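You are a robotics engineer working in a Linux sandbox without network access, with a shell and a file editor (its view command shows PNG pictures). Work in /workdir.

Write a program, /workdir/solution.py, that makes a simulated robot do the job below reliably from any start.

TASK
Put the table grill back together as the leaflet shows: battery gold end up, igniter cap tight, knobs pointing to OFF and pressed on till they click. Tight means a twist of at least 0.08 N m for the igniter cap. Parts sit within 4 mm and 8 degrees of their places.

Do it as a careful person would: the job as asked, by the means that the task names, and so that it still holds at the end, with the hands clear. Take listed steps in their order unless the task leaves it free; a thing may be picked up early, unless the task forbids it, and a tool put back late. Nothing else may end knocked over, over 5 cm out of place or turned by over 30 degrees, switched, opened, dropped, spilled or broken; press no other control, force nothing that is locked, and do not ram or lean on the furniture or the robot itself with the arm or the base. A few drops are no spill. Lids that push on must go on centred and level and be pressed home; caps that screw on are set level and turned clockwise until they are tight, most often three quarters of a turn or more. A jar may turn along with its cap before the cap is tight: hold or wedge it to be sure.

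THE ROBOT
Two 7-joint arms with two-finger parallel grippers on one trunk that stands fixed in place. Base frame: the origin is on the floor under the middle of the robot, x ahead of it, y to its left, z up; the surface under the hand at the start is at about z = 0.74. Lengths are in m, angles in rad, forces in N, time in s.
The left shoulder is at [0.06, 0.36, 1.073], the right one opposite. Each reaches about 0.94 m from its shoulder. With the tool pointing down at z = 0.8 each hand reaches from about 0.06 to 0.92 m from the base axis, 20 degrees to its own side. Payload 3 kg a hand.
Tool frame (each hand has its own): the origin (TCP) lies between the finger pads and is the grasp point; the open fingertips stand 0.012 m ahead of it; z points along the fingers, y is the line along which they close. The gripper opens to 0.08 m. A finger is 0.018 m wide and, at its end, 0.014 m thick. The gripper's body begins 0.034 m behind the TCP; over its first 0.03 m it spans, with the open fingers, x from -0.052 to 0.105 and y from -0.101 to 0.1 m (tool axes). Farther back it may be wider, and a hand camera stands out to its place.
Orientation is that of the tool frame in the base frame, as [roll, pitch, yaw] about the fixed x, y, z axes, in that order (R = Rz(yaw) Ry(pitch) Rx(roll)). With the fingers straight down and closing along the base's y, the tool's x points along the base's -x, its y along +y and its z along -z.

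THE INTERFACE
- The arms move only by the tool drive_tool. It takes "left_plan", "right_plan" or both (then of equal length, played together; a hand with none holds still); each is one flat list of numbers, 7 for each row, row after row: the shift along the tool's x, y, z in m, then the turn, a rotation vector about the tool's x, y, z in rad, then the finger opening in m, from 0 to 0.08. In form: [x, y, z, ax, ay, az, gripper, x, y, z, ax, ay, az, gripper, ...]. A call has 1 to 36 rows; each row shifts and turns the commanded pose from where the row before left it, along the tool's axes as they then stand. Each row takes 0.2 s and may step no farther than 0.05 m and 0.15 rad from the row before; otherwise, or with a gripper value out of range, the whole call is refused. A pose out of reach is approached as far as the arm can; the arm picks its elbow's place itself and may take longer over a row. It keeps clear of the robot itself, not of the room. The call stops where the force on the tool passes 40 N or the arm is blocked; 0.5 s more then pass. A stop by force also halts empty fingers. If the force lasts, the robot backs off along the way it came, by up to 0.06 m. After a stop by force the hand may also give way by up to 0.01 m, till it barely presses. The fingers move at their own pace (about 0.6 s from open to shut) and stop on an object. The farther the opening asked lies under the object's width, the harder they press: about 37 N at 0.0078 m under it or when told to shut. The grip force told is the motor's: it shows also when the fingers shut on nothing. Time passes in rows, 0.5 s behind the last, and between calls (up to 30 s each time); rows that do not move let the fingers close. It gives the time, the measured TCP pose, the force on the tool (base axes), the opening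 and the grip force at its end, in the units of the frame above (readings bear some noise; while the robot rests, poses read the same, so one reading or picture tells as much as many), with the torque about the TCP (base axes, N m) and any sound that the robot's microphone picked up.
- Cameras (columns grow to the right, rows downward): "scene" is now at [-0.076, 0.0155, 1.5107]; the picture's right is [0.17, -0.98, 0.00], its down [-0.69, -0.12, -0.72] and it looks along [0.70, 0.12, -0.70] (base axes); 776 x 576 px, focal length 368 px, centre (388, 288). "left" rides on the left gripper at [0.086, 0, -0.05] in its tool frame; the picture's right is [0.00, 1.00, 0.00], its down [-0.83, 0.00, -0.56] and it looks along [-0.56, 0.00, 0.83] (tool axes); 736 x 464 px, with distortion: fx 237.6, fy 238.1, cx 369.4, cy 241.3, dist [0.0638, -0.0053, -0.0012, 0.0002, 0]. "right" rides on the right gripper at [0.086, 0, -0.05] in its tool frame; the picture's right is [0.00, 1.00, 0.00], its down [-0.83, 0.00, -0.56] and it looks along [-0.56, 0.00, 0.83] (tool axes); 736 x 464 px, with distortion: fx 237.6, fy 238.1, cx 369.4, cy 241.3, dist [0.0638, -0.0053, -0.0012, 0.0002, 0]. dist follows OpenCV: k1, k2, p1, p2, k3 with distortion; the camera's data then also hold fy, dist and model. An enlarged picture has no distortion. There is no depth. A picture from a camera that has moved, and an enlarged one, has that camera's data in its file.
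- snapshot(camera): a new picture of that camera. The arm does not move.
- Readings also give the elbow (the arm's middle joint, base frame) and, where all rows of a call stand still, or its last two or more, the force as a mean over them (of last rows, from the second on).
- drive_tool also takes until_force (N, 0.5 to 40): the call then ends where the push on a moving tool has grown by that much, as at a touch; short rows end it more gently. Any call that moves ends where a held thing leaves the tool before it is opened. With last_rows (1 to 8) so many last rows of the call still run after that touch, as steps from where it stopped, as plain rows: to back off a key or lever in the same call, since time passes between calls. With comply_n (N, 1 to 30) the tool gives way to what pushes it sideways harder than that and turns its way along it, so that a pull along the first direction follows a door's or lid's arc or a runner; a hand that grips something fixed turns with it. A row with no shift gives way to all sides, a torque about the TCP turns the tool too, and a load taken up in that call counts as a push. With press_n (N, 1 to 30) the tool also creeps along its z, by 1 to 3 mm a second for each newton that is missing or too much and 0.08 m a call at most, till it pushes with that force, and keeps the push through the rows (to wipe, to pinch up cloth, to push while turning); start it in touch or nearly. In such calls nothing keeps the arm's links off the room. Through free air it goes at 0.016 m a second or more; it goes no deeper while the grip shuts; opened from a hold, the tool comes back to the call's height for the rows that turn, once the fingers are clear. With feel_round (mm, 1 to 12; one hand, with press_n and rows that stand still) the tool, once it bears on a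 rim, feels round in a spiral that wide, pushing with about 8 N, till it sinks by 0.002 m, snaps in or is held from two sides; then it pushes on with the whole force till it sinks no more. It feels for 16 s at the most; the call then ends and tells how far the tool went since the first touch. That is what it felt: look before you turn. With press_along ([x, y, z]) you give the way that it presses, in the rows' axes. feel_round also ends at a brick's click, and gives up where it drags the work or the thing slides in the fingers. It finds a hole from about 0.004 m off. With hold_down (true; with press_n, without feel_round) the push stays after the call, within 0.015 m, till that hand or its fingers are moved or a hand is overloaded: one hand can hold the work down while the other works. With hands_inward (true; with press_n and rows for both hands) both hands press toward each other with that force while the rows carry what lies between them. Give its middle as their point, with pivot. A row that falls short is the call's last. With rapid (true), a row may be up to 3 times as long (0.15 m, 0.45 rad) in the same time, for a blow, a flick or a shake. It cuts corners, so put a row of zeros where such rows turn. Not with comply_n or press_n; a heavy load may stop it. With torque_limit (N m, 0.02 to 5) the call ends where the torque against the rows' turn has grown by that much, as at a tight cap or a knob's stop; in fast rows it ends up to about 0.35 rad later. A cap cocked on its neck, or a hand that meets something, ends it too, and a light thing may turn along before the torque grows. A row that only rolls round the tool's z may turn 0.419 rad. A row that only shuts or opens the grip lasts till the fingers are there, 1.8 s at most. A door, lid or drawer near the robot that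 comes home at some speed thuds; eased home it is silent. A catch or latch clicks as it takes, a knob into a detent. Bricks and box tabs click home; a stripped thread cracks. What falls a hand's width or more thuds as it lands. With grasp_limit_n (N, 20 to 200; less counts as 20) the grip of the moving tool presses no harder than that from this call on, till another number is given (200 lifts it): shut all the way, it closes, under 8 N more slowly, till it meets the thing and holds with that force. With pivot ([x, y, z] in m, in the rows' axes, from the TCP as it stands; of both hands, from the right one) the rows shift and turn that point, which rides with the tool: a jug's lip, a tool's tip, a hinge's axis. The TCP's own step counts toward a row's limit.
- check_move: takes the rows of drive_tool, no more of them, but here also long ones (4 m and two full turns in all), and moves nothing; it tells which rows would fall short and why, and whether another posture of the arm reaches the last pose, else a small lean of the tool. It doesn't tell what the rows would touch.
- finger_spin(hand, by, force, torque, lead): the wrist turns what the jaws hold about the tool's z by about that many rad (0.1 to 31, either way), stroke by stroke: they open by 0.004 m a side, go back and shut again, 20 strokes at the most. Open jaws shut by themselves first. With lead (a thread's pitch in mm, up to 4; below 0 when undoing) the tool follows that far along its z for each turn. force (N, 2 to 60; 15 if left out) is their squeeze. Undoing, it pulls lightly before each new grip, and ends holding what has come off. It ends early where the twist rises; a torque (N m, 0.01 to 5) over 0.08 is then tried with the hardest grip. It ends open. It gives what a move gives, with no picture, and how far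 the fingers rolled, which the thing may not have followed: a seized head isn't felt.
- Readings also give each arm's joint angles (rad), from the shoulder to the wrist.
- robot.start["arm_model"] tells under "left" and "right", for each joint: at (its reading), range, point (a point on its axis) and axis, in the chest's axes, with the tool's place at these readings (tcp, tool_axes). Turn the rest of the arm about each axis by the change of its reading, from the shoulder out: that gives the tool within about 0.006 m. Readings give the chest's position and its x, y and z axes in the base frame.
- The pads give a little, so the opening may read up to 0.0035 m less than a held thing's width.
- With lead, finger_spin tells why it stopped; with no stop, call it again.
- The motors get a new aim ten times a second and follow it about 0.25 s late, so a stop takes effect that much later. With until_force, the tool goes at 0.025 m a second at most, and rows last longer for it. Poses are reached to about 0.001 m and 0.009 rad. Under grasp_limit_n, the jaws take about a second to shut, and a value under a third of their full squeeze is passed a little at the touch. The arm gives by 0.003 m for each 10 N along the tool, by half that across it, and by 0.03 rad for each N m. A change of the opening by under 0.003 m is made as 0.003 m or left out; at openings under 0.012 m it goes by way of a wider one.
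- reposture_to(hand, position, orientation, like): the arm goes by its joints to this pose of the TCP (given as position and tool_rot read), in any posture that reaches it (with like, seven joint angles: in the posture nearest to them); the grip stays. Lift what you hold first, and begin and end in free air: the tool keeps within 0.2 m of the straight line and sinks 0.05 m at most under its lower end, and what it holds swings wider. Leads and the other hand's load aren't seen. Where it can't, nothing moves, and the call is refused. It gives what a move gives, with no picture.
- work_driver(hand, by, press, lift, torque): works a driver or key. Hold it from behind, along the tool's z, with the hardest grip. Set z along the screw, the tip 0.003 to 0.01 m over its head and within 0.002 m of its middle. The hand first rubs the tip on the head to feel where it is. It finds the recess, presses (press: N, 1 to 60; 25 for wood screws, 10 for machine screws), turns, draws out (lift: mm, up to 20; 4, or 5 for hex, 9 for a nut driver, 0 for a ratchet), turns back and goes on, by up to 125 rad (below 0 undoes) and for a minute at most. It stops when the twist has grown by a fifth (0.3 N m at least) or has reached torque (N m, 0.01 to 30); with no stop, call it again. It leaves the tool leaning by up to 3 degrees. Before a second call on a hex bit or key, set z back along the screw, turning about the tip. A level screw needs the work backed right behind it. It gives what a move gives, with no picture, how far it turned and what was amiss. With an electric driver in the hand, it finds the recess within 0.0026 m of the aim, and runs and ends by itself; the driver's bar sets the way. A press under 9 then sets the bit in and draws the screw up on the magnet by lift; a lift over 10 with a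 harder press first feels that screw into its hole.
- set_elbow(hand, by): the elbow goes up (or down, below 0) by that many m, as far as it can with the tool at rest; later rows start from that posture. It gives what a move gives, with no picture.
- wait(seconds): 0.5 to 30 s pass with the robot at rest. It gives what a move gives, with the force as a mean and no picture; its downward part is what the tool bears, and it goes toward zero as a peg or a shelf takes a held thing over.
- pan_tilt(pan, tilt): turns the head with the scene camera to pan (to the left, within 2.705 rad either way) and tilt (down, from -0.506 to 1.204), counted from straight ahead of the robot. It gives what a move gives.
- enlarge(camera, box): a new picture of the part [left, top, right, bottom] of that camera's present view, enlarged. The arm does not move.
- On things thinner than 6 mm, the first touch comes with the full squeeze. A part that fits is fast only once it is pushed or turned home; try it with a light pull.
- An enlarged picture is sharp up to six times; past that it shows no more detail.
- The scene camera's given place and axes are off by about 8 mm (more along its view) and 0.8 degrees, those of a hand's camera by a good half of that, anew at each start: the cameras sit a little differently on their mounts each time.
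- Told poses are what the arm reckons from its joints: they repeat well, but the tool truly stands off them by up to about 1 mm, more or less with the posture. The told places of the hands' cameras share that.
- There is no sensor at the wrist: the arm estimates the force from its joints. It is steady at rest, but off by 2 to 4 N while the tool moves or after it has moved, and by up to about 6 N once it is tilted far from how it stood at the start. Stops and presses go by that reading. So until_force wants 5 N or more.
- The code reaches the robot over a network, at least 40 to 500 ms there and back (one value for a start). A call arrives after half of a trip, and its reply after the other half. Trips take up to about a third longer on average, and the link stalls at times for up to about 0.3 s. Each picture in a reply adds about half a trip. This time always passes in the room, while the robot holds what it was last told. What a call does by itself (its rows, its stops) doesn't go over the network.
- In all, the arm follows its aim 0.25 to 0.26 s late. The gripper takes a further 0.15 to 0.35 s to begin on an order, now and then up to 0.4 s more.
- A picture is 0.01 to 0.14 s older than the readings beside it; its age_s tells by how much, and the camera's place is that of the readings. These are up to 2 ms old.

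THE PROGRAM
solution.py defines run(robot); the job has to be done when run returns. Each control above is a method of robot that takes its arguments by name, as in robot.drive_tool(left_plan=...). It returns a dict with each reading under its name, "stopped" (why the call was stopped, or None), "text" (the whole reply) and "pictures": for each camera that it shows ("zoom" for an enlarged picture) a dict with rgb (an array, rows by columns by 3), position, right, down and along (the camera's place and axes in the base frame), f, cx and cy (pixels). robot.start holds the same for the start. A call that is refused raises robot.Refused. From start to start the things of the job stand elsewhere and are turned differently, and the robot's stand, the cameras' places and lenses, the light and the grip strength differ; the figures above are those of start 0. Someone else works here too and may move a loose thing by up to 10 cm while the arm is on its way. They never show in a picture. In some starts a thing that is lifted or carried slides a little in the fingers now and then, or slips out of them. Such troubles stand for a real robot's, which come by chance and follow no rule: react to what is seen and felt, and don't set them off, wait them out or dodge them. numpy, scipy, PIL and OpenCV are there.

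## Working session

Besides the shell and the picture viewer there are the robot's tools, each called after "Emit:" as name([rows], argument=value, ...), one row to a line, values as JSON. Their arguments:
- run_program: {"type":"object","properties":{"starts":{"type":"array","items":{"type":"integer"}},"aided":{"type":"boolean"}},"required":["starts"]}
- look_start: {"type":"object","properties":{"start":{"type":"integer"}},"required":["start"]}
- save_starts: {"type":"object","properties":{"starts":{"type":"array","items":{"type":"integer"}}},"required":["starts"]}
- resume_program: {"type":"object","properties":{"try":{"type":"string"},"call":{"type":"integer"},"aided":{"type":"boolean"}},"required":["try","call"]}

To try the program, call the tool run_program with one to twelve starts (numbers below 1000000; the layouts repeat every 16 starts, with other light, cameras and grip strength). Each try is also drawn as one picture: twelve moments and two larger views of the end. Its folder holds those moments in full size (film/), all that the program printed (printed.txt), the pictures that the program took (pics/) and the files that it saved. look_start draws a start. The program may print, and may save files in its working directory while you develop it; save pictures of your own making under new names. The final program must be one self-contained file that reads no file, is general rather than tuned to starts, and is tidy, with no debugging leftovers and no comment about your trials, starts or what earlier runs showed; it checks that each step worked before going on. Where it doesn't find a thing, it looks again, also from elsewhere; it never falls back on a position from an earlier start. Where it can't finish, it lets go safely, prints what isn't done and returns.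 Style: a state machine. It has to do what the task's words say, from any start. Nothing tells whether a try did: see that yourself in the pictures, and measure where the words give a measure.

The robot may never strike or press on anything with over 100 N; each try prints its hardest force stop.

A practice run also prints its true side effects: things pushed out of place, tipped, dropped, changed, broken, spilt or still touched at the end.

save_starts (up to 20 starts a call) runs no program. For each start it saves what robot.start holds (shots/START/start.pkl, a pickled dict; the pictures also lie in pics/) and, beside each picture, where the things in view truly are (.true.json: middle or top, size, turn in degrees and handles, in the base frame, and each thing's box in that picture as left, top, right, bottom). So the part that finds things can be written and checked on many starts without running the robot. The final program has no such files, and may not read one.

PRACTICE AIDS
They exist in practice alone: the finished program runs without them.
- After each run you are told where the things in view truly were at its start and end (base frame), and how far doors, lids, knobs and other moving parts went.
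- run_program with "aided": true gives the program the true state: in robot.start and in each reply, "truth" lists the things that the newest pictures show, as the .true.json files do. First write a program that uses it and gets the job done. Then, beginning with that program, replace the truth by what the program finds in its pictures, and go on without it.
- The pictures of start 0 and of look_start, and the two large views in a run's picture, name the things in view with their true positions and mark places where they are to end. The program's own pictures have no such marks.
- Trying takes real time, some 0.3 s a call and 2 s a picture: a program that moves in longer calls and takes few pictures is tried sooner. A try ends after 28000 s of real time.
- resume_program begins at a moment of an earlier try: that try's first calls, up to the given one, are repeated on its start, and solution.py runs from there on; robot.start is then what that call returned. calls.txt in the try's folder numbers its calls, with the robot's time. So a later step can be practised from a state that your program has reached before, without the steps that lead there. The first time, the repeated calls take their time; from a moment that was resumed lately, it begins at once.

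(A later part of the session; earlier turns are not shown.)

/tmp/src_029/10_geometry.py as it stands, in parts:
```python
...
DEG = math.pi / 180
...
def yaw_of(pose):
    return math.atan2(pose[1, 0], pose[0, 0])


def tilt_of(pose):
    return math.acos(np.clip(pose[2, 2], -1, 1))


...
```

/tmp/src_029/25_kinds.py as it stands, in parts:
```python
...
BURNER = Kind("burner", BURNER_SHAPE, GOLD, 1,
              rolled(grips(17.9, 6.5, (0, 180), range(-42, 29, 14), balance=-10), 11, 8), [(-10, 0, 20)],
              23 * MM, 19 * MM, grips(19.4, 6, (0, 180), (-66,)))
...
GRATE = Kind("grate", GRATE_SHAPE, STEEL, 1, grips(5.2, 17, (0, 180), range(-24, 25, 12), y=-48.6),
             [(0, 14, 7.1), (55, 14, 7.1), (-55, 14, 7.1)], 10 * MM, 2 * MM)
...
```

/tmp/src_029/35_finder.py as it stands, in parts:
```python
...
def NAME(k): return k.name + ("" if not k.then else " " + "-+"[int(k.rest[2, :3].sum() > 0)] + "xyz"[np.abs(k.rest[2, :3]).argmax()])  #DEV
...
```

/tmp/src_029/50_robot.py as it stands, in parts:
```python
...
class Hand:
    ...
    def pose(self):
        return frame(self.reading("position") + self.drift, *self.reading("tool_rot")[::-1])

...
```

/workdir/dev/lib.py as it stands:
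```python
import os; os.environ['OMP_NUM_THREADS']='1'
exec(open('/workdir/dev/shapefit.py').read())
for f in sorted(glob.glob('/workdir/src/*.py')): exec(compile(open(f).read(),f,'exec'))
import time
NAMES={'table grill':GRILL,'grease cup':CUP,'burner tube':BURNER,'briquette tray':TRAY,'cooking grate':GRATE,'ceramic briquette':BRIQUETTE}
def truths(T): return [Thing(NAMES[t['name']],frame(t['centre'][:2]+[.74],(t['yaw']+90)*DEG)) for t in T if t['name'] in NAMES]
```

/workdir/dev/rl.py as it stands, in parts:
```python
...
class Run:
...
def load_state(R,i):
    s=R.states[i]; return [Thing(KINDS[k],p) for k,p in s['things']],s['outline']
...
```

```bash
cd /workdir && cat src/60_job.py | sed -n 420,600p; cat src/35_finder.py
```

```text
            if self.bumps == 0 and self.bumped():
                return self.carry
            hand.press(8, feel_round=3)
        if hand.holds and hand.pose[2, 3] > deep_enough:
            if self.bumped():
                return self.carry
            if self.thing.kind is BATTERY:
                raise Trouble("the battery does not go in")
        self.let_go(release_opening(self.move.grip))
        return self.check_seat

    def press_knob_on(self):
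        hand, tool = self.hand, self.move.place.pose @ inv(self.held)
        hand.sink(tool, 0.02, 0.012)
        clicked = hand.press(8)
        if not clicked and hand.pose[2, 3] > tool[2, 3] + 5 * MM:
            clicked = hand.press(12, feel_round=3)
        clicked = clicked or hand.press(18) or hand.press(30)
        if clicked or not hand.move(shifted(hand.pose, z=0.04), step=0.003, until_force=8):
            self.let_go(release_opening(self.move.grip))
            return self.check_seat
        if self.bumped():
            return self.carry
        raise Trouble("the knob does not click")

    def set_cap_on(self):
        hand, tool = self.hand, self.move.place.pose @ inv(self.held)
        hand.sink(tool, 0.028, 0.013)
        hand.press(6)
        if not hand.holds:
            raise Trouble("the cap has slipped out of the fingers")
        if hand.pose[2, 3] > tool[2, 3] + 9 * MM:
            if self.bumped():
                return self.carry
            raise Trouble("the cap does not go onto its neck")
        hand.set_jaws(release_opening(self.move.grip))
        self.held, self.thing.pose, self.views = None, self.move.place.pose, []
        return self.screw_cap_down

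    def screw_cap_down(self):
        """Turns the cap in strokes that keep the fingers off the firebox, until it resists twice running."""
        hand, stalls = self.hand, 0
        start = tool_pose(self.thing.pose[:3, 3] + [0, 0, 0.028], yaw_of(self.bench.grill.pose) + 0.7)
        for _ in range(30):
            hand.move(start)
            reply = self.link.call("finger_spin", hand=hand.name, by=1.6, force=30, torque=CAP_TORQUE, lead=2)
            stalls = stalls + 1 if "twist" in (reply["stopped"] or "") else 0
            if stalls == 2:
                hand.move(start)
                hand.lift(0.06)
                return self.check_seat
        raise Trouble("the cap does not get tight")

    # ---- states that check

    def check_spot(self):
        """Looks how the part has come to lie on the table."""
        bench, thing = self.bench, self.thing
        view = self.hand.look(corners_of(thing), 0.04)
        if not bench.follow(view, thing, 0.008, 0.1, 0.8) and not bench.follow(view, thing, 0.025, 0.9):
            bench.forget(thing)
            raise Trouble(f"the {thing.kind.name} is not where it was let go")
        return self.choose

    def check_seat(self):
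        """Looks how the part lies in its seat; in doubt, from more sides. Only then does it count as fitted."""
        bench, thing, seat = self.bench, self.thing, self.seat
        goal = bench.goal(seat, thing.pose)
        view = self.hand.look(apply(goal, thing.kind.shape.corners), 0.06)
        bench.anchor(view)
        self.views.append(view)
        support = bench.locate(self.views, thing, goal)
        faint = thing.kind in (CUP, BURNER, GRATE) and len(self.views) > 1  # steel on steel
        if bench.is_home(thing, seat) and support > (0.45 if faint else 0.7 - 0.03 * len(self.views)):
            seat.thing = thing
            self.unreviewed.append(seat)
            return self.choose
        if len(self.views) < 3:
            return self.change_view
        if support < (0.45 if faint else 0.6):
            bench.forget(thing)
            raise Trouble(f"the {thing.kind.name} is not where it was let go")
        print(f"The {thing.kind.name} is not in its seat yet.")
        return self.choose

    def change_view(self):
        self.look_down_on(apply(self.thing.pose, self.thing.kind.shape.middle), self.views)
        return self.check_seat

    def review(self):
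        """Before the next step of the leaflet, looks whether the parts of this one have stayed in their seats."""
        bench, seats, self.unreviewed = self.bench, self.unreviewed[:-1], []
        if seats:
            points = np.vstack([corners_of(seat.thing) for seat in seats])
            self.look_down_on(points.mean(0))
            view = self.hand.look(points, 0.06)
            bench.anchor(view)
        while seats:
            seat = seats.pop()
            thing, seat.thing = seat.thing, None
            if bench.locate([view], thing, thing.pose) < 0.5 or not bench.is_home(thing, seat):
                self.thing, self.seat, self.views, self.unreviewed = thing, seat, [view], seats
                return self.change_view
            seat.thing = thing
        return self.choose

    # ---- states that get out of trouble, and the end

    def recover(self):
        """Has a part that is still held laid down on the table; then everything is looked at again."""
        bench, hand, thing, move = self.bench, self.hand, self.thing, self.move
        self.link.call("wait", seconds=1)
        self.stale = True
        if move:
            move.grip.cost += 0.3  # so that the next attempt differs
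        if self.held is not None and hand.holds:
            hand.lift(0.06)
            hold = {(hand.name, move.grip): move.pick} if thing.kind is not BATTERY else None
            relay = relay_move(Relief(without(bench.things, thing)), bench.outline, thing, hold, hold,
                               [] if move.place.seat else [move.place.pose])[0]
            self.move = relay or replace(move, place=move.pick)
            return self.carry
        if self.held is not None:
            bench.forget(thing)
            self.held = None
        self.haunts = bench.last_places()[:1]
        return self.finish if self.patience <= 0 else self.find_grill if self.uncalibrated else self.search

    def finish(self):
        """Sets down what is still held, on whatever is under it, and takes the hands away."""
        hand = self.hand
        if hand.holds:
            hand.move(shifted(hand.pose, z=TABLE_Z - hand.pose[2, 3]), step=2 * MM, until_force=8)
            hand.set_jaws(hand.width + 0.012)
            hand.lift(0.065)
        self.park(*self.hands.values())

    # ---- helpers

    def chart_table(self):
        view = self.scene.look(WORKTOP)
        if (outline := table_outline(view)) is None:
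            raise Trouble("the table is not in sight")
        self.bench.outline = outline
        return Chart(view, outline, 1)

    def bumped(self):
        """Counts a touch that came too early. Returns whether to try once more."""
        self.bumps += 1
        return self.bumps < 3

    def let_go(self, opening):
        self.hand.set_jaws(opening)
        self.held, self.thing.pose, self.views = None, self.move.place.pose, []
        self.hand.lift(0.065)

    def look_down_on(self, point, earlier=()):
        """Brings a hand's camera over a point, on another side than in the earlier views. Returns whether it can."""
        found = vantage(Relief(self.bench.things), point, [view.pose[:3, 3] for view in earlier], self.hand.name)
        if found:
            self.hand = self.hands[found[0]]
            self.go(self.hand, found[1])
        return bool(found)

    def go(self, hand, target, opening=None):
        self.park(*(other for other in self.hands.values() if other is not hand or hand.twist > 1.3))
        if not hand.travel(target, Relief(self.bench.things), opening):
            raise Trouble(f"the {hand.name} hand has not got where it should")

    def park(self, *hands):
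        for hand in hands:
            hand.park(Relief(self.bench.things))


def run(robot):
    Assembly(robot).run()


# ---------------------------------------------------------------- spotting things by their colours

# Logarithms of red / green, green / blue and green, less those of the table: the mean and the spread.
HUES = np.array([[[0.00, 0.00, -0.05], [0.08, 0.05, 0.45]],  # TABLE
                 [[-0.42, -0.13, 0.45], [0.08, 0.05, 0.42]],  # STEEL
                 [[-0.36, -0.01, 0.60], [0.07, 0.04, 0.35]],  # BEIGE
                 [[-0.60, -0.35, -0.45], [0.12, 0.07, 0.35]],  # BLUE
                 [[-0.33, -0.14, -0.85], [0.16, 0.06, 0.30]],  # BLACK
                 [[-0.05, 0.78, -0.10], [0.22, 0.20, 0.50]],  # GOLD
                 [[0.57, -0.07, -0.40], [0.18, 0.08, 0.35]],  # RED
                 [[-0.85, 0.22, -0.30], [0.20, 0.10, 0.35]],  # GREEN
                 [[-0.17, 0.22, 0.00], [0.08, 0.06, 0.35]]], np.float32)  # WOOD
# How a thing may lie: flat on the table, or else leaning on something or on top of it
FLAT = [frame()]
PROPPED = [frame([0, 0, 0.02])] + [frame(**{axis: angle}) for axis in ("pitch", "roll") for angle in (0.5, -0.5)]


def hues_of(rgb):
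    tone = np.log(rgb.astype(np.float32) + 12)
    return np.dstack([tone[..., 0] - tone[..., 1], tone[..., 1] - tone[..., 2], tone[..., 1]])


def sunlit(rgb, hues, least):
    """Patches, of some pixels at least, where the table is so bright that its red is cut off."""
    red, green, _ = cv2.split(np.int16(rgb))
    labels = ndimage.label((red > 0.9 * GLARE) & (red - green > 18) & (np.abs(hues[..., 1]) < 0.17))[0]
    return (labels > 0) & (np.bincount(labels.ravel()) > least)[labels]


def table_outline(view):
    """The corners of the table's top, or None: an oblong of its size, redder just inside than just outside."""
    cell, rim, middle = 0.005, 4, view.ground(view.size / 2, TABLE_Z)[0]
    redness = hues_of(view.rgb) @ [1, -0.7, 0]
    redness = np.float32(np.maximum(redness, np.percentile(redness, 35)))
    top = np.pad(np.ones(np.rint(2 * TABLE_SHAPE.high[:2] / cell).astype(int) + [5, 0], np.float32), rim)
    band = top - cv2.blur(top, (2 * rim + 1,) * 2, borderType=cv2.BORDER_CONSTANT)
    grid, guesses = np.mgrid[-0.7:0.9:cell, -1.1:1.1:cell, :1][..., 0].transpose(1, 2, 0), []
    for yaw in np.arange(-25, 26) * DEG:
        places = apply(frame(middle, yaw), grid)
        plan = cv2.remap(redness, np.float32(view.project(places)), None, cv2.INTER_LINEAR,
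                         borderMode=cv2.BORDER_REPLICATE)
        _, score, _, (column, row) = cv2.minMaxLoc(cv2.filter2D(plan, -1, band))
        guesses.append((score, frame(places[row, column] + [0.012, 0, 0], yaw)))
    pose = max(guesses, key=lambda guess: guess[0])[1]
    support = fit([view], TABLE_SHAPE, pose, [0.02, 0.02, 0.02, 0, 0, 0.02], [0, 0, 0, 0.02, 0.02, 0])[1]
    LOG.append(f"table {support:.2f}")  #DEV
    return np.float32(apply(pose, TABLE_SHAPE.corners[4:])[:, :2]) if support > 0.5 else None


class Chart:
    """A reduced copy of a view, with the odds of each colour at each pixel, and the unexplained part of the table."""

    def __init__(self, view, outline, zoom=0.5):
        self.view, self.zoom, self.scale = view, zoom, zoom * view.scale(view.ground(view.size / 2, TABLE_Z)[0])
        rgb = cv2.resize(view.rgb, None, fx=zoom, fy=zoom, interpolation=cv2.INTER_AREA)
        hues = hues_of(rgb)
        places = self.ground(np.indices(hues.shape[:2])[::-1].reshape(2, -1).T, TABLE_Z)[:, :2]
        shares = (places - outline[0]) @ inv(outline[[1, 3]] - outline[0])
        self.open = np.float32((np.abs(shares - 0.5) < 0.5).all(1).reshape(hues.shape[:2]))
        samples = hues[self.open >= self.open.max()]
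        redness = samples[:, 0] - samples[:, 1]
        hues -= np.median(samples[redness > np.percentile(redness, 85) - 0.15], axis=0)
        odds = np.array([(1 + (((hues - mean) / spread) ** 2).sum(2) / 6) ** -5 for mean, spread in HUES])
        odds[TABLE, sunlit(rgb, hues, (0.07 * self.scale) ** 2)] = 5
        self.odds = odds / (odds.sum(0) + 2e-5)
        self.odds[BEIGE, rgb[..., 1] > GLARE] = 1 - self.odds[TABLE, rgb[..., 1] > GLARE]

    def project(self, points):
        return (self.view.project(points) + 0.5) * self.zoom - 0.5

    def ground(self, pixels, z):
        return self.view.ground((np.asarray(pixels) + 0.5) / self.zoom - 0.5, z)

    def paint(self, canvas, shape, pose, corner=(0, 0)):
        def ahead(points):
            return (points - eye) @ along > 0.01

        along, eye = (inv(pose) @ self.view.pose)[:3, 2:].T
        for solid in sorted(shape.solids, key=lambda solid: -np.linalg.norm(solid.middle - eye) - solid.radius):
            points = solid.corners if ahead(solid.corners).all() else solid.surface(8 * MM)[0]
            pixels = np.clip(self.project(apply(pose, points[ahead(points)])) - corner, -9999, 9999)
            if len(pixels):
                cv2.fillConvexPoly(canvas, cv2.convexHull(np.int32(8 * pixels)), solid.colour, shift=3)
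        return canvas

    def cover(self, shape, pose):
        """Marks the pixels of a known thing as explained."""
        drawn = self.paint(np.zeros(self.open.shape, np.uint8), shape, pose)
        self.open[cv2.dilate(drawn, None, iterations=2) > 0] = 0

    def match(self, shape, pose, reach):
        """Shifts a pose by up to reach (m) to where the colours agree best. Returns it with its score."""
        middle = apply(pose, shape.middle)
        scale = self.view.scale(middle) * self.zoom
        rim, reach = max(2, round(4 * MM * scale)), round(reach * scale)
        pixels = self.project(apply(pose, shape.corners))
        low, high = np.floor(pixels.min(0)).astype(int) - rim, np.ceil(pixels.max(0)).astype(int) + rim
        if (high - low > 2 * self.view.size * self.zoom).any():
            return pose, 0.0
        drawn = self.paint(np.zeros((high - low)[::-1], np.uint8), shape, pose, low)
        halo = (cv2.dilate(drawn, None, iterations=rim) > 0) & (drawn == 0)

        def under(layer, mask):
            window = cv2.warpAffine(layer * self.open, np.c_[np.eye(2), reach - low], tuple(high - low + 2 * reach))
            return cv2.matchTemplate(window, mask.astype(np.float32), cv2.TM_CCORR)

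        def mean(layer, mask):
            return under(layer, mask) / (0.9 * under(1, mask) + 0.1 * mask.sum() + 1e-3)

        colours, areas = np.unique(drawn[drawn > 0], return_counts=True)
        scores = sum(share * mean(0.6 * self.odds[colour] + 0.4 * (1 - self.odds[TABLE]), drawn == colour)
                     for colour, share in zip(colours, np.sqrt(areas) / np.sqrt(areas).sum()))
        scores -= 0.7 * mean(0.6 * self.odds[colours[areas.argmax()]] + 0.4 * (1 - self.odds[TABLE]), halo)
        _, score, _, shift = cv2.minMaxLoc(scores)
        return shifted(pose, *self.ground(self.project(middle) + shift - reach, middle[2])[0] - middle), score


def within(outline, place):
    """How far a place lies inside a polygon."""
    return cv2.pointPolygonTest(outline, (float(place[0]), float(place[1])), True)


def identify(chart, kind, pixel, blockers, spans, props):
    """The best pose of a kind whose spotting colour shows at a pixel: its worth, the pose, and its edges' support."""
    points, _, colours = kind.shape.surface(6 * MM)
    mark = points[colours == kind.colour]
    reach = 0.3 * np.ptp(mark, axis=0).max() + 5 * MM
    step = min(0.35, 14 * MM / np.ptp(points, axis=0).max()) if kind.shape.high[2] < 0.08 else 0.2
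    sweep, trials = 2 * math.pi / kind.turns, []
    for yaw, prop in itertools.product(np.linspace(0, sweep, math.ceil(sweep / step), endpoint=False), props):
        floor = TABLE_Z + HOLDER_FLOOR * (kind is BATTERY) - min((points @ prop[2, :3]).min(), 0)
        pose = frame([0, 0, floor], yaw) @ prop
        anchor = apply(pose, mark.mean(0))
        trials.append(chart.match(kind.shape, shifted(pose, *chart.ground(pixel, anchor[2])[0] - anchor), reach))
    trials.sort(key=lambda trial: -trial[1])
    if trials[0][1] < 0.3:
        return 0.0, None, 0.0

    def refined(guess, wide):
        view, tilt = chart.view, 0.25 * (props is PROPPED)
        shifts = np.multiply(spans, [wide, wide, 2.5 if tilt else 1])
        pose, support = fit([view], kind.shape, guess, [*shifts, tilt, tilt, step * (kind.turns <= 4)],
                            blockers=blockers)
        looks = chart.match(kind.shape, pose, 0)[1] + 0.3 * hole_vote(view, kind, pose, blockers)
        if not tilt:
            pose = frame(view.ground(view.project(pose[:3, 3]), guess[2, 3])[0], yaw_of(pose))
        return 0.7 * looks + support - 0.6 * tilt, pose, support

    results = [refined(pose, 1) for pose, score in trials[:3 + len(props)] if score > trials[0][1] - 0.12]
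    best = max(results, key=lambda result: result[0])[1]
    if kind is GRATE:  # it looks much the same some bars farther on
        results += [refined(best @ frame([0, bars * BAR_PITCH * MM, 0]), 1) for bars in (-3, -2, -1, 1, 2, 3)]
        best = max(results, key=lambda result: result[0])[1]
    results += [refined(best @ frame(yaw=yaw), 2) for yaw in ((0, math.pi) if kind.turns == 1 else (0,))]
    return max(results, key=lambda result: result[0])


def spot(chart, wanted, known, spans=(0.006, 0.006, 0)):
    """Finds things of the wanted kinds (a list with repeats) among the unexplained pixels of a chart.

    Only a hand's camera is near enough to make out parts that have tumbled.
    """
    found, wanted, view = [], list(wanted), chart.view
    for colour in (GREEN, GOLD, BLUE, WOOD, BEIGE, BLACK, STEEL):
        beds = {GOLD: (GRATE, TRAY), BLUE: (GRATE,)}.get(colour, ())  # a part that has fallen on these still stands out
        for shape, pose in bodies(thing for thing in known if thing.kind not in beds) + view.blockers:
            if colour != GREEN:
                chart.cover(shape, pose)
        untried = np.ones_like(chart.open)
        for _ in range(len(wanted) + (3 if view.hand else 6)):
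            kinds = [kind for kind in dict.fromkeys(wanted + TUMBLED * bool(view.hand))
                     if kind.part in wanted and kind.colour == colour]
            if not kinds:
                break
            size = min(min((kind.shape.high - kind.shape.low)[:2]) for kind in kinds) * chart.scale
            density = cv2.GaussianBlur(chart.odds[colour] * chart.open, (0, 0), 0.3 * size) * untried
            _, peak, _, pixel = cv2.minMaxLoc(density)
            if peak < (0.2 if view.hand else 0.12):
                break
            results = []
            for props in (FLAT, PROPPED) if view.hand else (FLAT,):
                results += [(*identify(chart, kind, pixel, bodies(known + found), spans, props), kind) for kind in kinds]
                worth, pose, support, kind = max(results, key=lambda result: result[0])
                if not 0.6 < worth < 1.22:
                    break
            LOG.append((NAME(kind), round(peak, 2), round(worth, 2), round(support, 2), pose is not None and pose[:3, 3].round(3).tolist() + [round(tilt_of(pose) / DEG)], *([" ".join(f"{NAME(r[3])[-2:]}:{r[0]:.2f}/{r[2]:.2f}" for r in sorted(results, key=lambda r: -r[0])[:3])] if view.hand else [])))  #DEV
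            if worth < 1.02 or support < 0.6:
                cv2.circle(untried, pixel, round(0.6 * size), 0, -1)
                continue
            chart.cover(kind.shape, pose)
            if view.inside(view.project(apply(pose, kind.shape.points))).mean() > 0.9:
                found.append(Thing(kind, pose))
                found[-1].log = LOG[-1] if view.hand else LOG.pop()  #DEV
                wanted.remove(kind.part)
    return found
def NAME(k): return k.name + ("" if not k.then else " " + "-+"[int(k.rest[2, :3].sum() > 0)] + "xyz"[np.abs(k.rest[2, :3]).argmax()])  #DEV
ALL = [GRILL, LEAFLET, HOLDER, CUP, BURNER, TRAY, BRIQUETTE, GRATE, BATTERY, CAP, KNOB] + TUMBLED  #DEV
LOG=[]  #DEV
```

```bash
cd /workdir && cat src/25_kinds.py src/50_robot.py; cat dev/build.py dev/x_chaos.py
```

```text
# ---------------------------------------------------------------- how the parts are held and where they go

FINGERS_DOWN = np.diag([-1.0, 1.0, -1.0])
TIP = 12.4 * MM


def tool_pose(place, heading=0.0, roll=0.0, lean=0.0):
    """Fingers down and closing along y; then leant about that line (tips forward), rolled and turned."""
    pose = frame(place)
    pose[:3, :3] = Rotation.from_euler("ZXY", [heading, roll, -lean]).as_matrix() @ FINGERS_DOWN
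    return pose


@dataclass(eq=False)
class Grip:
    pose: np.ndarray  # of the tool, in the part's axes
    width: float
    opening: float
    cost: float


@dataclass(eq=False)
class Kind:
    """A sort of thing, lying a certain way up."""
    name: str
    shape: Shape
    colour: int  # by which it is spotted
    turns: int = 1  # it is the same again after this share of a full turn
    grips: list = field(default_factory=list)
    tops: list = field(default_factory=list)  # spots (mm) by which fingertips can slide it along
    entry: float = 0.0  # this far over its seat it first meets its guides
    drop: float = 0.0  # it may be let go this far over its seat
    makeshifts: list = field(default_factory=list)  # grips for when none of the proper ones will do
    then: "Kind" = None  # if the part has tumbled: how it lies after the next turn toward upright,
    tipping: np.ndarray = None  # the pose, in the axes of that, in which it is let go,
    rest: np.ndarray = field(default_factory=frame)  # and the part's own axes

    @property
    def part(self):
        return self.then.part if self.then else self

    def likes(self, pose):
        """The poses that are as good as this one."""
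        return [pose @ frame(yaw=2 * math.pi * k / self.turns) for k in range(self.turns)]


@dataclass(eq=False)
class Thing:
    kind: Kind
    pose: np.ndarray
    tries: int = 0  # to move it


def corners_of(thing):
    return apply(thing.pose, thing.kind.shape.corners)


def bodies(things):
    return [(thing.kind.shape, thing.pose) for thing in things]


def grips(width, floor, yaws=(0,), offsets=(0,), leans=range(-35, 36, 5), y=0.0, balance=0.0, cost=0.0):
    """Grips across a width (mm) with the fingers' lowest corner at the height floor, offset along the part's x."""
    made = []
    for yaw, offset, lean, gap in itertools.product(yaws, offsets, leans, (6, 3.5)):
        sine = math.sin(lean * DEG)
        tips = frame([offset * MM, y * MM, 0], yaw * DEG) @ tool_pose(
            [8 * sine * MM, 0, (floor + 9 * abs(sine)) * MM], lean=lean * DEG)
        made.append(Grip(tips @ frame([0, 0, -TIP]), width * MM, max(width + 2 * gap, 13) * MM,
                         cost + (lean / 30) ** 2 + ((offset - balance) / 45) ** 2 + 0.4 * (gap < 6)))
    return made


def rolled(upright, height, angle):
    """The same grips, also rolled both ways round a tube that lies along x at that height (mm)."""
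    axis = frame([0, 0, height * MM])
    return [Grip(axis @ frame(roll=roll) @ inv(axis) @ grip.pose, grip.width, grip.opening, grip.cost + abs(roll))
            for grip in upright for roll in (0, angle * DEG, -angle * DEG)]


def tumbled(then, up, short, turns, proper, makeshifts=()):
    """The kind of a part that lies with its direction up on top.

    A turn that raises the side +x makes it lie as then; it falls the last degrees (short) by itself.
    """
    up, next_up = unit(np.array(up, float)), then.rest[2, :3]
    across, rest = unit(np.cross(up, next_up)), np.eye(4)
    rest[:3, :3] = np.cross(across, up), across, up
    corners = apply(rest, then.part.shape.corners)
    rest[:3, 3] = -corners.min(0) - np.ptp(corners, axis=0) * [0.5, 0.5, 0]
    shape, tipping = then.part.shape.moved(rest), then.rest @ inv(rest) @ frame(pitch=short * DEG)
    tipping[2, 3] -= apply(tipping, shape.corners)[:, 2].min()
    tops = [(0, 0, shape.high[2] / MM)] if shape.high[2] < 0.05 else []
    return Kind(then.name, shape, then.colour, turns, proper, tops, 0, 4 * MM, makeshifts, then, tipping, rest)


def turning_grips(width, floor, *offsets, y=0.0):
    return grips(width, floor, (0, 180), offsets, range(-55, 56, 5), y, offsets[0])


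GRILL = Kind("grill", GRILL_SHAPE, STEEL, makeshifts=grips(22, 62, offsets=(PANEL_X,), balance=PANEL_X))
LEAFLET = Kind("leaflet", LEAFLET_SHAPE, STEEL)
HOLDER = Kind("battery holder", HOLDER_SHAPE, WOOD, 4)
CUP = Kind("grease cup", CUP_SHAPE, STEEL, 2, grips(35.8, 8, offsets=range(-30, 31, 10)), [(0, 0, 1)],
           4 * MM, 12 * MM, rolled(grips(41, 12, offsets=(-38, -30, 30, 38)), 15, 12))
BURNER = Kind("burner", BURNER_SHAPE, GOLD, 1,
              rolled(grips(17.9, 6.5, (0, 180), range(-42, 29, 14), balance=-10), 11, 8), [(-10, 0, 20)],
              23 * MM, 19 * MM, grips(19.4, 6, (0, 180), (-66,)))
TRAY = Kind("tray", TRAY_SHAPE, BLUE, 2, grips(49.8, 2, offsets=range(-60, 61, 15)),
            [(k * POCKET, 0, 4) for k in (-1.5, -0.5, 0.5, 1.5)], 8 * MM, 6 * MM)
BRIQUETTE = Kind("briquette", BRIQUETTE_SHAPE, BEIGE, 2,
                 grips(40.9, 7, offsets=(-8, 0, 8)) + grips(33.1, 7, (90,), cost=0.5), [(0, 0, 23.5)],
                 8 * MM, 4.5 * MM,
                 [grip for yaw in range(0, 180, 10)
                  for grip in grips(np.abs(frame(yaw=yaw * DEG)[0, :2]) @ (40.9, 33.1), 7, (yaw,), cost=0.5)])
GRATE = Kind("grate", GRATE_SHAPE, STEEL, 1, grips(5.2, 17, (0, 180), range(-24, 25, 12), y=-48.6),
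             [(0, 14, 7.1), (55, 14, 7.1), (-55, 14, 7.1)], 10 * MM, 2 * MM)
BATTERY = Kind("battery", BATTERY_SHAPE, GREEN, 24, grips(14, 37), [], 39 * MM, 15 * MM)
CAP = Kind("igniter cap", CAP_SHAPE, BLACK, 24, grips(30.9, 13), [], 11 * MM)
KNOB = Kind("knob", KNOB_SHAPE, BLACK, 1, grips(11, 13, (0, 180)), [(0, 0, 27.2)], 10 * MM, 0,
            grips(34, 2.5, range(0, 360, 15), cost=0.5))
RAKE_GRIPS = [grip for grip in grips(5.2, 17, (0, 180), (-24, 24), range(-50, 51, 5), y=-48.6)
              if grip.pose[0, 2] * np.sign(grip.pose[0, 3]) < -0.2]
BURNER_ON_END = tumbled(BURNER, (1, 0, 0), 0, 1, turning_grips(17.9, 116, 5))
BRIQUETTE_ON_SIDE = tumbled(BRIQUETTE, (1, 0, 0), 15, 1, turning_grips(40.9, 11, 5), grips(23.5, 10, (90, 270)))
CAP_ON_SIDE = tumbled(CAP, (1, 0, 0), 10, 1, turning_grips(30.9, 4, 3), grips(32, 4, (90, 270)))
TUMBLED = [
    BURNER_ON_END, BRIQUETTE_ON_SIDE, CAP_ON_SIDE,
    *(tumbled(BURNER_ON_END, up, 0, 1, turning_grips(17.9, 2, 25, 45, y=-0.8 * up[1]),
              grips(17.9, 3, (0, 180), (-40, -10), y=-0.8 * up[1])) for up in ((0, 1, 0), (0, -1, 0), (0, 0, -1))),
    tumbled(BRIQUETTE, (0, 1, 0), 15, 1, turning_grips(33.1, 14, 5), grips(23.5, 14, (90, 270))),
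    tumbled(BRIQUETTE_ON_SIDE, (0, 0, -1), 5, 2, turning_grips(40.9, 5, 7), grips(33.1, 7, (90,))),
    tumbled(CAP_ON_SIDE, (0, 0, -1), 10, 24, turning_grips(30.9, 10, 1)),
    tumbled(BATTERY, (1, 0, 0), 0, 1, turning_grips(14, 1.5, 14),
            grips(14, 3, (0, 180), range(-24, 25, 12)) + grips(50.7, 2, (90, 270))),
    *(tumbled(KNOB, (0, side * 0.785, -0.62), 43, 1, turning_grips(34, 7, 2), grips(34, 7, (90, 270)))
      for side in (1, -1)),
    *(tumbled(KNOB, (side, 0, 0), 30, 1, turning_grips(34, 7, -6), grips(27.2, 7, (90, 270))) for side in (1, -1))]


@dataclass(eq=False)
class Seat:
    kind: Kind
    pose: np.ndarray  # in the axes of the grill, or of the part on the seat that it lies in
    within: "Seat" = None
    thing: Thing = None


def leaflet_seats():
    """Every part's place, in the order of the leaflet's steps."""
    def seat(kind, x, y, z, yaw=0.0, within=None):
        return Seat(kind, frame(np.array([x, y, z]) * MM, yaw), within)

    trays = [seat(TRAY, BAY_X, y, 54.8) for y in (BAY_Y, -BAY_Y)]
    return [seat(CUP, BAY_X, 0, 28), seat(BURNER, BAY_X, BAY_Y, 31), seat(BURNER, BAY_X, -BAY_Y, 31), *trays,
            *[seat(BRIQUETTE, (k - 1.5) * POCKET, 0, 4, within=tray) for tray in trays for k in range(4)],
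            seat(GRATE, BAY_X, BAY_Y, 87.8, math.pi), seat(GRATE, BAY_X, -BAY_Y, 87.8),
            seat(BATTERY, PANEL_X, 0, 33.5), seat(CAP, PANEL_X, 0, 60),
            seat(KNOB, PANEL_X, STEM_Y, 61.5), seat(KNOB, PANEL_X, -STEM_Y, 61.5)]


# ---------------------------------------------------------------- the robot

PLAIN_POSTURE = [-0.8, 0.2, 0.0, 1.7, 0.0, 1.25, -0.8]  # of a parked arm, elbow up


class Trouble(Exception):
    """A step has not gone as it should."""


class Link:
    """The robot's controls, and its newest readings."""

    def __init__(self, robot):
        self.robot, self.readings = robot, robot.start

    def call(self, control, **arguments):
        try:
            reply = getattr(self.robot, control)(**arguments)
        except self.robot.Refused as refusal:
            raise Trouble(f"{control} was refused: {refusal}") from None
        if "left_position" in reply:
            self.readings = reply
        return reply


class Camera:
    """mount is the step from where the robot says that the camera is to where it truly is."""

    def __init__(self, link, name, carrier=frame):
        self.link, self.name, self.carrier, self.mount = link, name, carrier, np.eye(4)
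        self.lens = link.robot.start["pictures"][name]
        self.bracket = inv(carrier()) @ camera_pose(self.lens)

    def look(self, points, margin=0.0):
        """An enlarged picture of some points, with a margin (m) round them."""
        size = np.array(np.shape(self.lens["rgb"])[1::-1])
        local = apply(inv(self.carrier() @ self.bracket @ self.mount), points)
        rays = np.vstack([(local[:, :2] + shift) / np.maximum(local[:, 2:], 0.02) for shift in (margin, -margin)])
        spread = 1 + self.lens.get("dist", [0])[0] * (rays ** 2).sum(1, keepdims=True)
        pixels = np.clip(self.lens["f"] * rays * spread + [self.lens["cx"], self.lens["cy"]], 0, size)
        half = size / 2 * max(*np.ptp(pixels, axis=0) / size, 0.2)
        middle = np.clip((pixels.min(0) + pixels.max(0)) / 2, half, size - half)
        reply = self.link.call("enlarge", camera=self.name, box=[round(v) for v in (*middle - half, *middle + half)])
        return View(reply["pictures"]["zoom"], self.mount)


class Hand:
    """drift is the step from where the robot says that the tool is to where its camera last showed it to be."""

    def __init__(self, link, name):
        self.link, self.name, self.opening, self.drift = link, name, 0.08, np.zeros(3)
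        self.camera = Camera(link, name, lambda: self.pose)
        self.home = tool_pose([0.5, 0.8 * SIDES[name], 1.12])

    def reading(self, what):
        return self.link.readings[f"{self.name}_{what}"]

    @property
    def pose(self):
        return frame(self.reading("position") + self.drift, *self.reading("tool_rot")[::-1])

    @property
    def width(self):
        return self.reading("gripper_width")

    @property
    def holds(self):
        return self.opening == 0 and self.width > 1.5 * MM

    @property
    def twist(self):
        """How far the upper arm or the forearm is rolled out of the plain posture."""
        angles = self.reading("joint angles")
        return max(abs(angles[2]), 0.7 * abs(angles[4]))

    @property
    def body(self):
        return hand_shape(round(self.width / MM)), self.pose

    def look(self, points, margin=0.0):
        self.link.call("wait", seconds=0.5)
        view = self.camera.look(points, margin)
        view.hand, view.pose, view.blockers = self, shifted(view.pose, *self.drift), [self.body]
        return view

    def correct(self, view, error):
        """Notes that the hand, and so its newest view, truly stand off by so much."""
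        self.drift = self.drift + error
        view.pose, view.blockers = shifted(view.pose, *error), [self.body]

    def raise_elbow(self):
        """Keeps the elbow from sagging sideways, off the table and where the arm knows its pose best."""
        axis = unit(wrist(self.name, self.pose[None])[0] - shoulder(self.name))
        swing = np.cross(axis, self.reading("elbow") - shoulder(self.name))
        sag = np.linalg.norm(swing) - swing @ unit(np.cross(axis, [0, 0, 1]))
        if sag > 0.3 * np.linalg.norm(swing) and wrist_bend(self.name, self.pose[None])[0] > 0.1:
            self.link.call("set_elbow", hand=self.name, by=float(sag))

    def drive(self, rows, **options):
        """Plays rows, in as many calls as they need. Returns whether they ran to their end."""
        for first in range(0, len(rows), 36):
            plan = {f"{self.name}_plan": [float(value) for row in rows[first:first + 36] for value in row]}
            if self.link.call("drive_tool", **plan, **options)["stopped"]:
                return False
        return True

    def move(self, *poses, step=0.04, turn=0.14, opening=None, **options):
        """Goes straight from pose to pose. A new opening holds from the first of them on."""
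        here, rows = self.pose, []
        for pose in poses:
            twist = twist_of(inv(here) @ pose)
            count = max(1, math.ceil(max(np.divide(apart(here, pose), (step, turn)))))
            rows += [[*twist_of(inv(nudge(twist * k / count)) @ nudge(twist * (k + 1) / count)), self.opening]
                     for k in range(count)]
            here, self.opening = pose, self.opening if opening is None else opening
        return self.drive(rows, **options)

    def stay(self, rows=1, **options):
        return self.drive([[0] * 6 + [self.opening]] * rows, **options)

    def set_jaws(self, opening, **options):
        self.opening = min(opening, 0.08)
        self.stay(**options)

    def pressing(self, force):
        return {"press_n": force, "press_along": [float(value) for value in -self.pose[2, :3]]}

    def press(self, force, **options):
        """Pushes straight down. Returns whether that made something click."""
        self.stay(10, **self.pressing(force), **options)
        return any(sound in self.link.readings["text"].partition("heard:")[2] for sound in ("snap", "click"))

    def lift(self, height, step=0.015):
        return self.move(shifted(self.pose, z=height), step=step)

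    def sink(self, target, near, height):
        """Comes down to a height over a pose, slowly once near, but stops at a touch. Returns whether it is down."""
        above = shifted(target, z=max(self.pose[2, 3] - target[2, 3], near))
        if self.move(above, shifted(target, z=near), step=5 * MM, until_force=8):
            self.move(shifted(target, z=height), step=min(2 * MM, (near - height) / 5), until_force=8)
        return self.pose[2, 3] < target[2, 3] + height + 2.5 * MM

    def park(self, relief):
        """Goes out of the scene camera's view, and back into the arm's plain posture."""
        arrived = apart(self.pose, self.home)[0] < 0.03 or self.travel(self.home, relief)
        self.drift = np.zeros(3)
        if (self.twist > 0.35 or not arrived) and self.pose[2, 3] > OVER_GRILL + 0.06:
            self.link.call("reposture_to", hand=self.name, position=self.home[:3, 3].tolist(),
                           orientation=[math.pi, 0.0, math.pi], like=PLAIN_POSTURE)

    def travel(self, target, relief, opening=None, load=None):
        """Goes to a pose through free air. Returns whether it got there."""
        if not load:
            self.raise_elbow()
        poses = route(self.name, self.pose, target, max(self.width, opening or 0), relief, load)
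        self.move(*poses, opening=opening)
        distance, angle = apart(self.pose, target)
        return distance < 0.012 and angle < 0.05
"""build.py [final] | [resume RUN CALL] [-p N] [-x extra.py]"""
import sys,glob,pickle,re
a=sys.argv[1:]
s=''.join(open(f).read() for f in sorted(glob.glob('/workdir/src/*.py')))
if 'final' in a:
    s=''.join(l for l in s.splitlines(True) if not l.rstrip().endswith('#DEV'))
    s=re.sub(r'\n{4,}','\n\n\n',s); s=re.sub(r'\n+(# -{20})',r'\n\n\n\1',s).rstrip()+'\n'
else:
    s+=open('/workdir/dev/hooks.py').read()
    if 'resume' in a:
        i=a.index('resume'); st=[x for x in pickle.load(open(glob.glob(f'/workdir/runs/{a[i+1]}*/dev.pkl')[0],'rb'))['states'] if x['call']==int(a[i+2])][0]
        s+=f'RESUME = {pickle.dumps(st)!r}\n'
    if '-p' in a: s+=f'PATIENCE = {a[a.index("-p")+1]}\n'
    if '-x' in a: s+=open(a[a.index('-x')+1]).read()
compile(s,'solution.py','exec'); open('/workdir/solution.py','w').write(s); print(len(s.splitlines()),'lines')

import random
P_DROP = {"grease cup": .4, "burner": .45, "tray": .4, "briquette": .15, "grate": .35, "battery": .6, "igniter cap": .6, "knob": .45}
_grasp = Assembly.grasp; _C = dict(row=None, rnd=None, seen=[])
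def _g(self):
    _C["rnd"] = rnd = _C["rnd"] or random.Random(int(self.bench.grill.pose[0, 3] * 1e7)); k = self.thing.kind
    _C["row"] = None
    if not k.then and _C["seen"].count(k.name) < 1 + (k is BRIQUETTE) and rnd.random() < P_DROP[k.name]:
        _C["row"] = rnd.choice([2, 3, 4, 4, 5, 6, 7, 9, 12]); _C["seen"].append(k.name); note("  CHAOS planned", k.name, _C["row"])
    return _grasp(self)
_g.__name__ = "grasp"; Assembly.grasp = _g
_drive = Hand.drive
def _d(self, rows, **o):
    if _C["row"] is None or not self.holds or o: return _drive(self, rows, **o)
    n = _C["row"]
    if n > len(rows): _C["row"] -= len(rows); return _drive(self, rows, **o)
    _C["row"] = None; w = max(self.width + 0.008, 0.013)
    _drive(self, rows[:n - 1] + [r[:6] + [w] for r in rows[n - 1:n + 1]]); note("  CHAOS dropped"); _drive(self, [[0] * 6 + [w]] * 2); _drive(self, [[0] * 7]); return False
Hand.drive = _d
PATIENCE = 32
```

```bash
cd /workdir && ls runs | tail -12; cat dev/lg.py | head -30; cat dev/rl.py; cat dev/ed.py; grep -n -i "chaos\|no way\|rake" runs/029*5130*/printed.txt | head -20
```

```text
027_start61
027_start62
027_start63
028_start44
029_start5121
029_start5123
029_start5128
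029_start5129
029_start5130
029_start5132
029_start5133
029_start5135
"""lg.py RUN [from_call to_call]: short digest, or the full log between two calls"""
import sys,re,glob
for d in sorted(glob.glob(f'/workdir/runs/{sys.argv[1]}')):
    L=[re.sub(r' *(\| )?\w+ joints allow a turn about the tool.s z of: \[.*?\]','',l.rstrip()).replace("{'until_force': 8}",'uf').replace('. ','.0 ') for l in open(d+'/log.txt')]
    L=[re.sub(r' +',' ',l).replace('[ ','[').replace('-0.0','0').replace('0.0','0') for l in L]
    if len(sys.argv)>2:
        a,b=map(int,sys.argv[2:4]); c=0; o=''
        for l in L:
            m=re.match(r' c(\d+) ',l) or re.search(r'after call (\d+)',l)
            if m: c=int(m[1])
            if a<=c<=b: o+=(l if l.startswith(' err') else '\n'+l[:330])
        print(o)
    else:
        print('==',d); o=''; st=''; n=0
        for l in L:
            m=re.match(r'([A-Z_]+) after call (\d+)',l)
            if m: st=m[1]; c=m[2]; n=0
            elif l.startswith(' MOVE'): o+=f'\n{c} '+re.sub(r'\(.*\)','',l[6:]).replace('briquette','briq')
            elif l.startswith(' fit') and not st.startswith('CALIB'):
                n+=1; m=re.search(r's=(\S+) mm \[(.*?)\] deg \[(.*?)\]',l); v=[float(x) for x in (m[2]+' '+m[3]).split()]
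                if st=='APPROACH' and n>1: continue
                o+=f' |{st[:2]} {m[1][1:] if m[1][0]=="0" else m[1]}'+''.join(f' {k}{x:g}' for k,x in zip('xyzRPY',v) if abs(x)>=(3 if st=='APPROACH' else 1))
            elif l.startswith((' TROUBLE',' CHAOS p')) or ('heard' in l and 'snap' not in l) or ('stopped' in l and 'twist' not in l) or 'Error' in l: o+='\n   !'+l[:200]
        print(o)
exec(open('/workdir/dev/lib.py').read())
KINDS={NAME(k):k for k in ALL}
def SH(n): return KINDS[n].shape if n in KINDS else hand_shape(n)
class Run:
    def __init__(s,name):
        s.d=glob.glob(f'/workdir/runs/{name}')[0]; s.name=s.d.split('/')[-1]; x=pickle.load(open(s.d+'/dev.pkl','rb')); s.fits=x['fits']; s.states=x['states']; s.pics=sorted(glob.glob(s.d+'/pics/*zoom.png'),key=lambda f:int(f.split('/')[-1].split('_')[0]))
    def view(s,n,mount=np.eye(4)): return load(s.pics[n-1],mount)
    def case(s,i):
        f=s.fits[i]; vs=[]
        for n,m,bl in f.get('views') or [(f['pic'],f['mount'],[])]:
            vs.append(s.view(n,m)); vs[-1].blockers=[(SH(a),b) for a,b in bl]
        return vs,SH(f['shape']),f,[(SH(a),b) for a,b in f['blockers']]
    def refit(s,i,**k):
        v,sh,f,bl=s.case(i); f={**f,**k}; return fit(v,sh,f['guess'],f['spans'],f['slack'],bl,f['pivot'])
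    def draw(s,i,pose=None,crop=True):
        v,sh,f,bl=s.case(i); return overlay(v[-1],sh,f['pose'] if pose is None else pose,bl,crop=crop,gain=1.2)
def load_state(R,i):
    s=R.states[i]; return [Thing(KINDS[k],p) for k,p in s['things']],s['outline']
def gs(g):
    h, r, l = Rotation.from_matrix(g.pose[:3, :3] @ FINGERS_DOWN).as_euler("ZXY", degrees=True); return f"h{h:.0f} l{-l:.0f} x{g.pose[0,3]*1e3:.0f} o{g.opening*1e3:.0f} c{g.cost:.1f}"
def show(m):
    if not m: return str(m)
    def d(st):
        T = st.pose @ m.grip.pose; h, r, l = Rotation.from_matrix(T[:3, :3] @ FINGERS_DOWN).as_euler("ZXY", degrees=True); return f"({T[0,3]:.3f},{T[1,3]:.3f} h{h:.0f} c{st.cost:.1f})"
    return f"{NAME(m.thing.kind)} {m.hand[0]} {gs(m.grip)} {d(m.pick)}->{d(m.place)} {'SEAT' if m.place.seat else 'RAKE' if m.place.raked else 'TURN' if m.place.turned else 'RELAY'}"
def sub(f,a,b,n=1):
    s=open(f).read(); assert a in s,(f,a); open(f,'w').write(s.replace(a,b,n))
def cut(f,a,b,new):
    """replace from the start of a up to (not including) b"""
    s=open(f).read(); i=s.index(a); j=s.index(b,i+1) if b else len(s); open(f,'w').write(s[:i]+new+s[j:])
10:choose: there is no way to move the burner
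11:choose: there is no way to move the burner
13:choose: there is no way to move the burner
15:choose: there is no way to move the burner
```

```bash
cd /workdir && python3 dev/lg.py 029_start5130 | cut -c1-220 | head -40; cat > /tmp/t.py <<'E'
exec(open('/workdir/dev/rl.py').read())
R=Run('029_start5130')
for i,s in enumerate(R.states[:12]):
    th,o=load_state(R,i)
    print(i,s['call'],[(NAME(t.kind),t.pose[:3,3].round(3).tolist(),round(yaw_of(t.pose)/DEG),round(tilt_of(t.pose)/DEG)) for t in th if t.kind.part in (BURNER,GRATE)])
E
python3 /tmp/t.py
```

```text
== /workdir/runs/029_start5130
 |FI .88 x-1.1 y1.5 z-1.8 |SU .87 |SU .89
39 grease cup r w36 l10 r0 x-11  up0 RELAY cpu 1 |AP .87
   ! CHAOS planned grease cup 9
   ! c47 t104 r 6 z=126.3 w=43.7 F [-2.1 0.3 1.2] e1.24 j3=0.3 | heard: thud
   ! TROUBLE the grease cup has not arrived |SE .92 |SE .94 |SE .80 x-1.5 |SE .75 x-1.6 |SE .79 x-1.7 |SE .87 x-1.6 |SE .95 y-1.2 |SE .95 y-1 |SE .98 y-1.3 |SE .91 |SU .87 |SU .89
62 grease cup r w36 l5 r0 x-10  up0 RELAY cpu 1 |AP .93 |CA .86 |CH .95 y1.4
78 grease cup l w36 l-15 r0 x-9  up0 cpu 1 |AP .98 |CA .86 |AI .90 |CH .87 |CH .96 x-1.1
98 burner l w18 l-0 r-8 x-14  up7 cpu 3 |AP .89 |CA .80 z-2.2 |CA .81 z-1.9 |CA .50 x-9 z-5.7 P-2 |CA .62 x-9.9 z-2.4 |AI .78 |CH .85 |CH .74 |CH .74 |CH .74
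116 burner l w18 l-0 r8 x-14  up7 cpu 1 |AP .90
   ! CHAOS planned burner 12
   ! c124 t274 l 8 z=132.5 w=25.3 F [0.4 0.3 -1.9] e1.32 j3=0 | heard: thud
   ! TROUBLE the burner has not arrived |SE .86 |SE .89 x-1.9 y2.6 z4.4 R8.3 Y-1 |SU .87 |SU .88
138 grate l w5 l5 r0 x-12  up0 RELAY cpu 3 |AP .84 |CA .70 |CA .70 |CA .42 |CA .42 |CH .79 z-1.5 |CH .79 z-1.5
154 burner -y l w0 l6 r-7 x-0  up0 RELAY cpu 4 |AP .15 x7.6 y-5.1 z9.1 Y7.5
   ! TROUBLE the burner is no longer where it was |SU .86 |SU .88
169 grate l w5 l-0 r0 x0  up0 RELAY cpu 2 |AP .83 |CA .64 |CA .64 |CA .54 x-17.1 z-3 |CA .46 x13.4 z-1.2 |CH .78 z-1.5 |CH .78 z-1.5
185 burner l w18 l-0 r8 x0  up7 cpu 1 |AP .11 x16.4 y-17.4
   ! TROUBLE the burner is no longer where it was |SE .93 z-2 |SU .86 |SU .87
200 grate l w5 l-0 r0 x0  up0 RELAY cpu 2 |AP .82 |CA .66 |CA .66 |CA .48 x-15.2 z-1.7 R1 |CA .46 x15.9 z-2.5 R1.6 |CH .75 z-1.8 |CH .75 z-1.8
216 burner l w18 l-0 r8 x-28  up7 cpu 1 |AP 8 x17.9 y-13.1 Y-4.7
   ! TROUBLE the burner is no longer where it was |SU .86 |SU .88
231 grate l w5 l-0 r0 x0  up0 RELAY cpu 2 |AP .80 |CA .62 |CA .62 |CA .38 |CA .46 x15.6 z2.1 |CH .67 z-1.4 |CH .67 z-1.4
247 burner l w18 l-5 r8 x-14  up8 cpu 1 |AP .12 x4 y-8.9
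   ! TROUBLE the burner is no longer where it was |SU .86 |SU .86
263 grate l w5 l-0 r0 x0  up0 RELAY cpu 3 |AP .88 |CA .60 |CA .60 |CA .48 x12.2 z-1.1 |CA .44 |CH .75 z-1.7 |CH .75 z-1.7
279 burner l w18 l-0 r8 x14  up7 cpu 2 |AP .16 x13 y-4.9
   ! TROUBLE the burner is no longer where it was |SU .86 |SU .89
294 grate l w5 l-0 r0 x-12  up0 RELAY cpu 2 |AP .79
   ! CHAOS planned grate 6
   ! TROUBLE the grate has not arrived |SE .98 z-1.9 |SU .86 |SU .88 |SE .74 z-1.9 |SE .77
322 grate l w5 l15 r0 x1  up0 RELAY cpu 2 |AP .84 |CA .77 |CA .77 |CA .42 |CA .52 |CH .79 z-1.1 |CH .79 z-1.1
338 tray l w50 l-0 r0 x0  up0 RELAY cpu 3 |AP .91
   ! CHAOS planned tray 2
   ! TROUBLE the tray has not come along |SE .79 x1 |SE .90 |SU .86 |SU .88
359 tray l w50 l5 r0 x-0  up0 RELAY cpu 2 |AP .95 |CA .94 |CH .92
   ! TROUBLE there is no way to move the burner |SU .86 |SU .88 x-1
387 grate l w5 l-10 r0 x13  up0 RELAY cpu 2 |AP .87 |CA .73 z1 |CA .73 z1 |CA .48 |CA .52 x15.9 z3.5 |CH .77 z-2 |CH .77 z-2
403 tray l w50 l-0 r0 x-15  up0 RELAY cpu 2 |AP .97
406 tray l w50 l-20 r0 x62  up0 RELAY cpu 2 |AP .99
0 39 [('grate', [0.624, 0.388, 0.74], 7, 0), ('grate', [0.836, 0.435, 0.74], 19, 0), ('burner', [0.58, 0.506, 0.74], 1, 0), ('burner', [0.577, 0.579, 0.74], 15, 0)]
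1 62 [('grate', [0.624, 0.388, 0.74], 7, 0), ('grate', [0.836, 0.435, 0.74], 19, 0), ('burner', [0.58, 0.506, 0.74], 1, 0), ('burner', [0.577, 0.579, 0.74], 15, 0)]
2 78 [('grate', [0.624, 0.388, 0.74], 7, 0), ('grate', [0.836, 0.435, 0.74], 19, 0), ('burner', [0.58, 0.506, 0.74], 1, 0), ('burner', [0.577, 0.579, 0.74], 15, 0)]
3 98 [('grate', [0.624, 0.388, 0.74], 7, 0), ('grate', [0.836, 0.435, 0.74], 19, 0), ('burner', [0.58, 0.506, 0.74], 1, 0), ('burner', [0.577, 0.579, 0.74], 15, 0)]
4 98 [('grate', [0.624, 0.388, 0.74], 7, 0), ('grate', [0.836, 0.435, 0.74], 19, 0), ('burner', [0.58, 0.506, 0.74], 1, 0), ('burner', [0.577, 0.579, 0.74], 15, 0)]
5 116 [('grate', [0.624, 0.388, 0.74], 7, 0), ('grate', [0.836, 0.435, 0.74], 19, 0), ('burner', [0.58, 0.507, 0.74], 1, 0), ('burner', [0.779, 0.135, 0.771], 1, 0)]
6 138 [('burner', [0.779, 0.135, 0.771], 1, 0), ('burner -y', [0.663, 0.399, 0.744], -6, 8), ('grate', [0.836, 0.435, 0.74], 19, 0), ('grate', [0.624, 0.388, 0.74], 7, 0)]
7 154 [('burner', [0.779, 0.135, 0.771], 1, 0), ('burner -y', [0.663, 0.401, 0.745], -6, 9), ('grate', [0.836, 0.435, 0.74], 19, 0), ('grate', [0.561, 0.62, 0.74], -15, 0)]
8 169 [('burner', [0.779, 0.135, 0.771], 1, 0), ('grate', [0.836, 0.435, 0.74], 19, 0), ('burner', [0.605, 0.619, 0.74], -29, 0), ('grate', [0.56, 0.62, 0.74], -15, 0)]
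9 185 [('burner', [0.779, 0.135, 0.771], 1, 0), ('grate', [0.836, 0.435, 0.74], 19, 0), ('burner', [0.605, 0.619, 0.74], -29, 0), ('grate', [0.575, 0.381, 0.74], 0, 0)]
10 200 [('burner', [0.779, 0.135, 0.771], 1, 0), ('burner', [0.619, 0.388, 0.74], -13, 0), ('grate', [0.836, 0.435, 0.74], 19, 0), ('grate', [0.575, 0.38, 0.74], 0, 0)]
11 216 [('burner', [0.779, 0.135, 0.771], 1, 0), ('burner', [0.619, 0.388, 0.74], -13, 0), ('grate', [0.836, 0.435, 0.74], 19, 0), ('grate', [0.545, 0.62, 0.74], -15, 0)]
```

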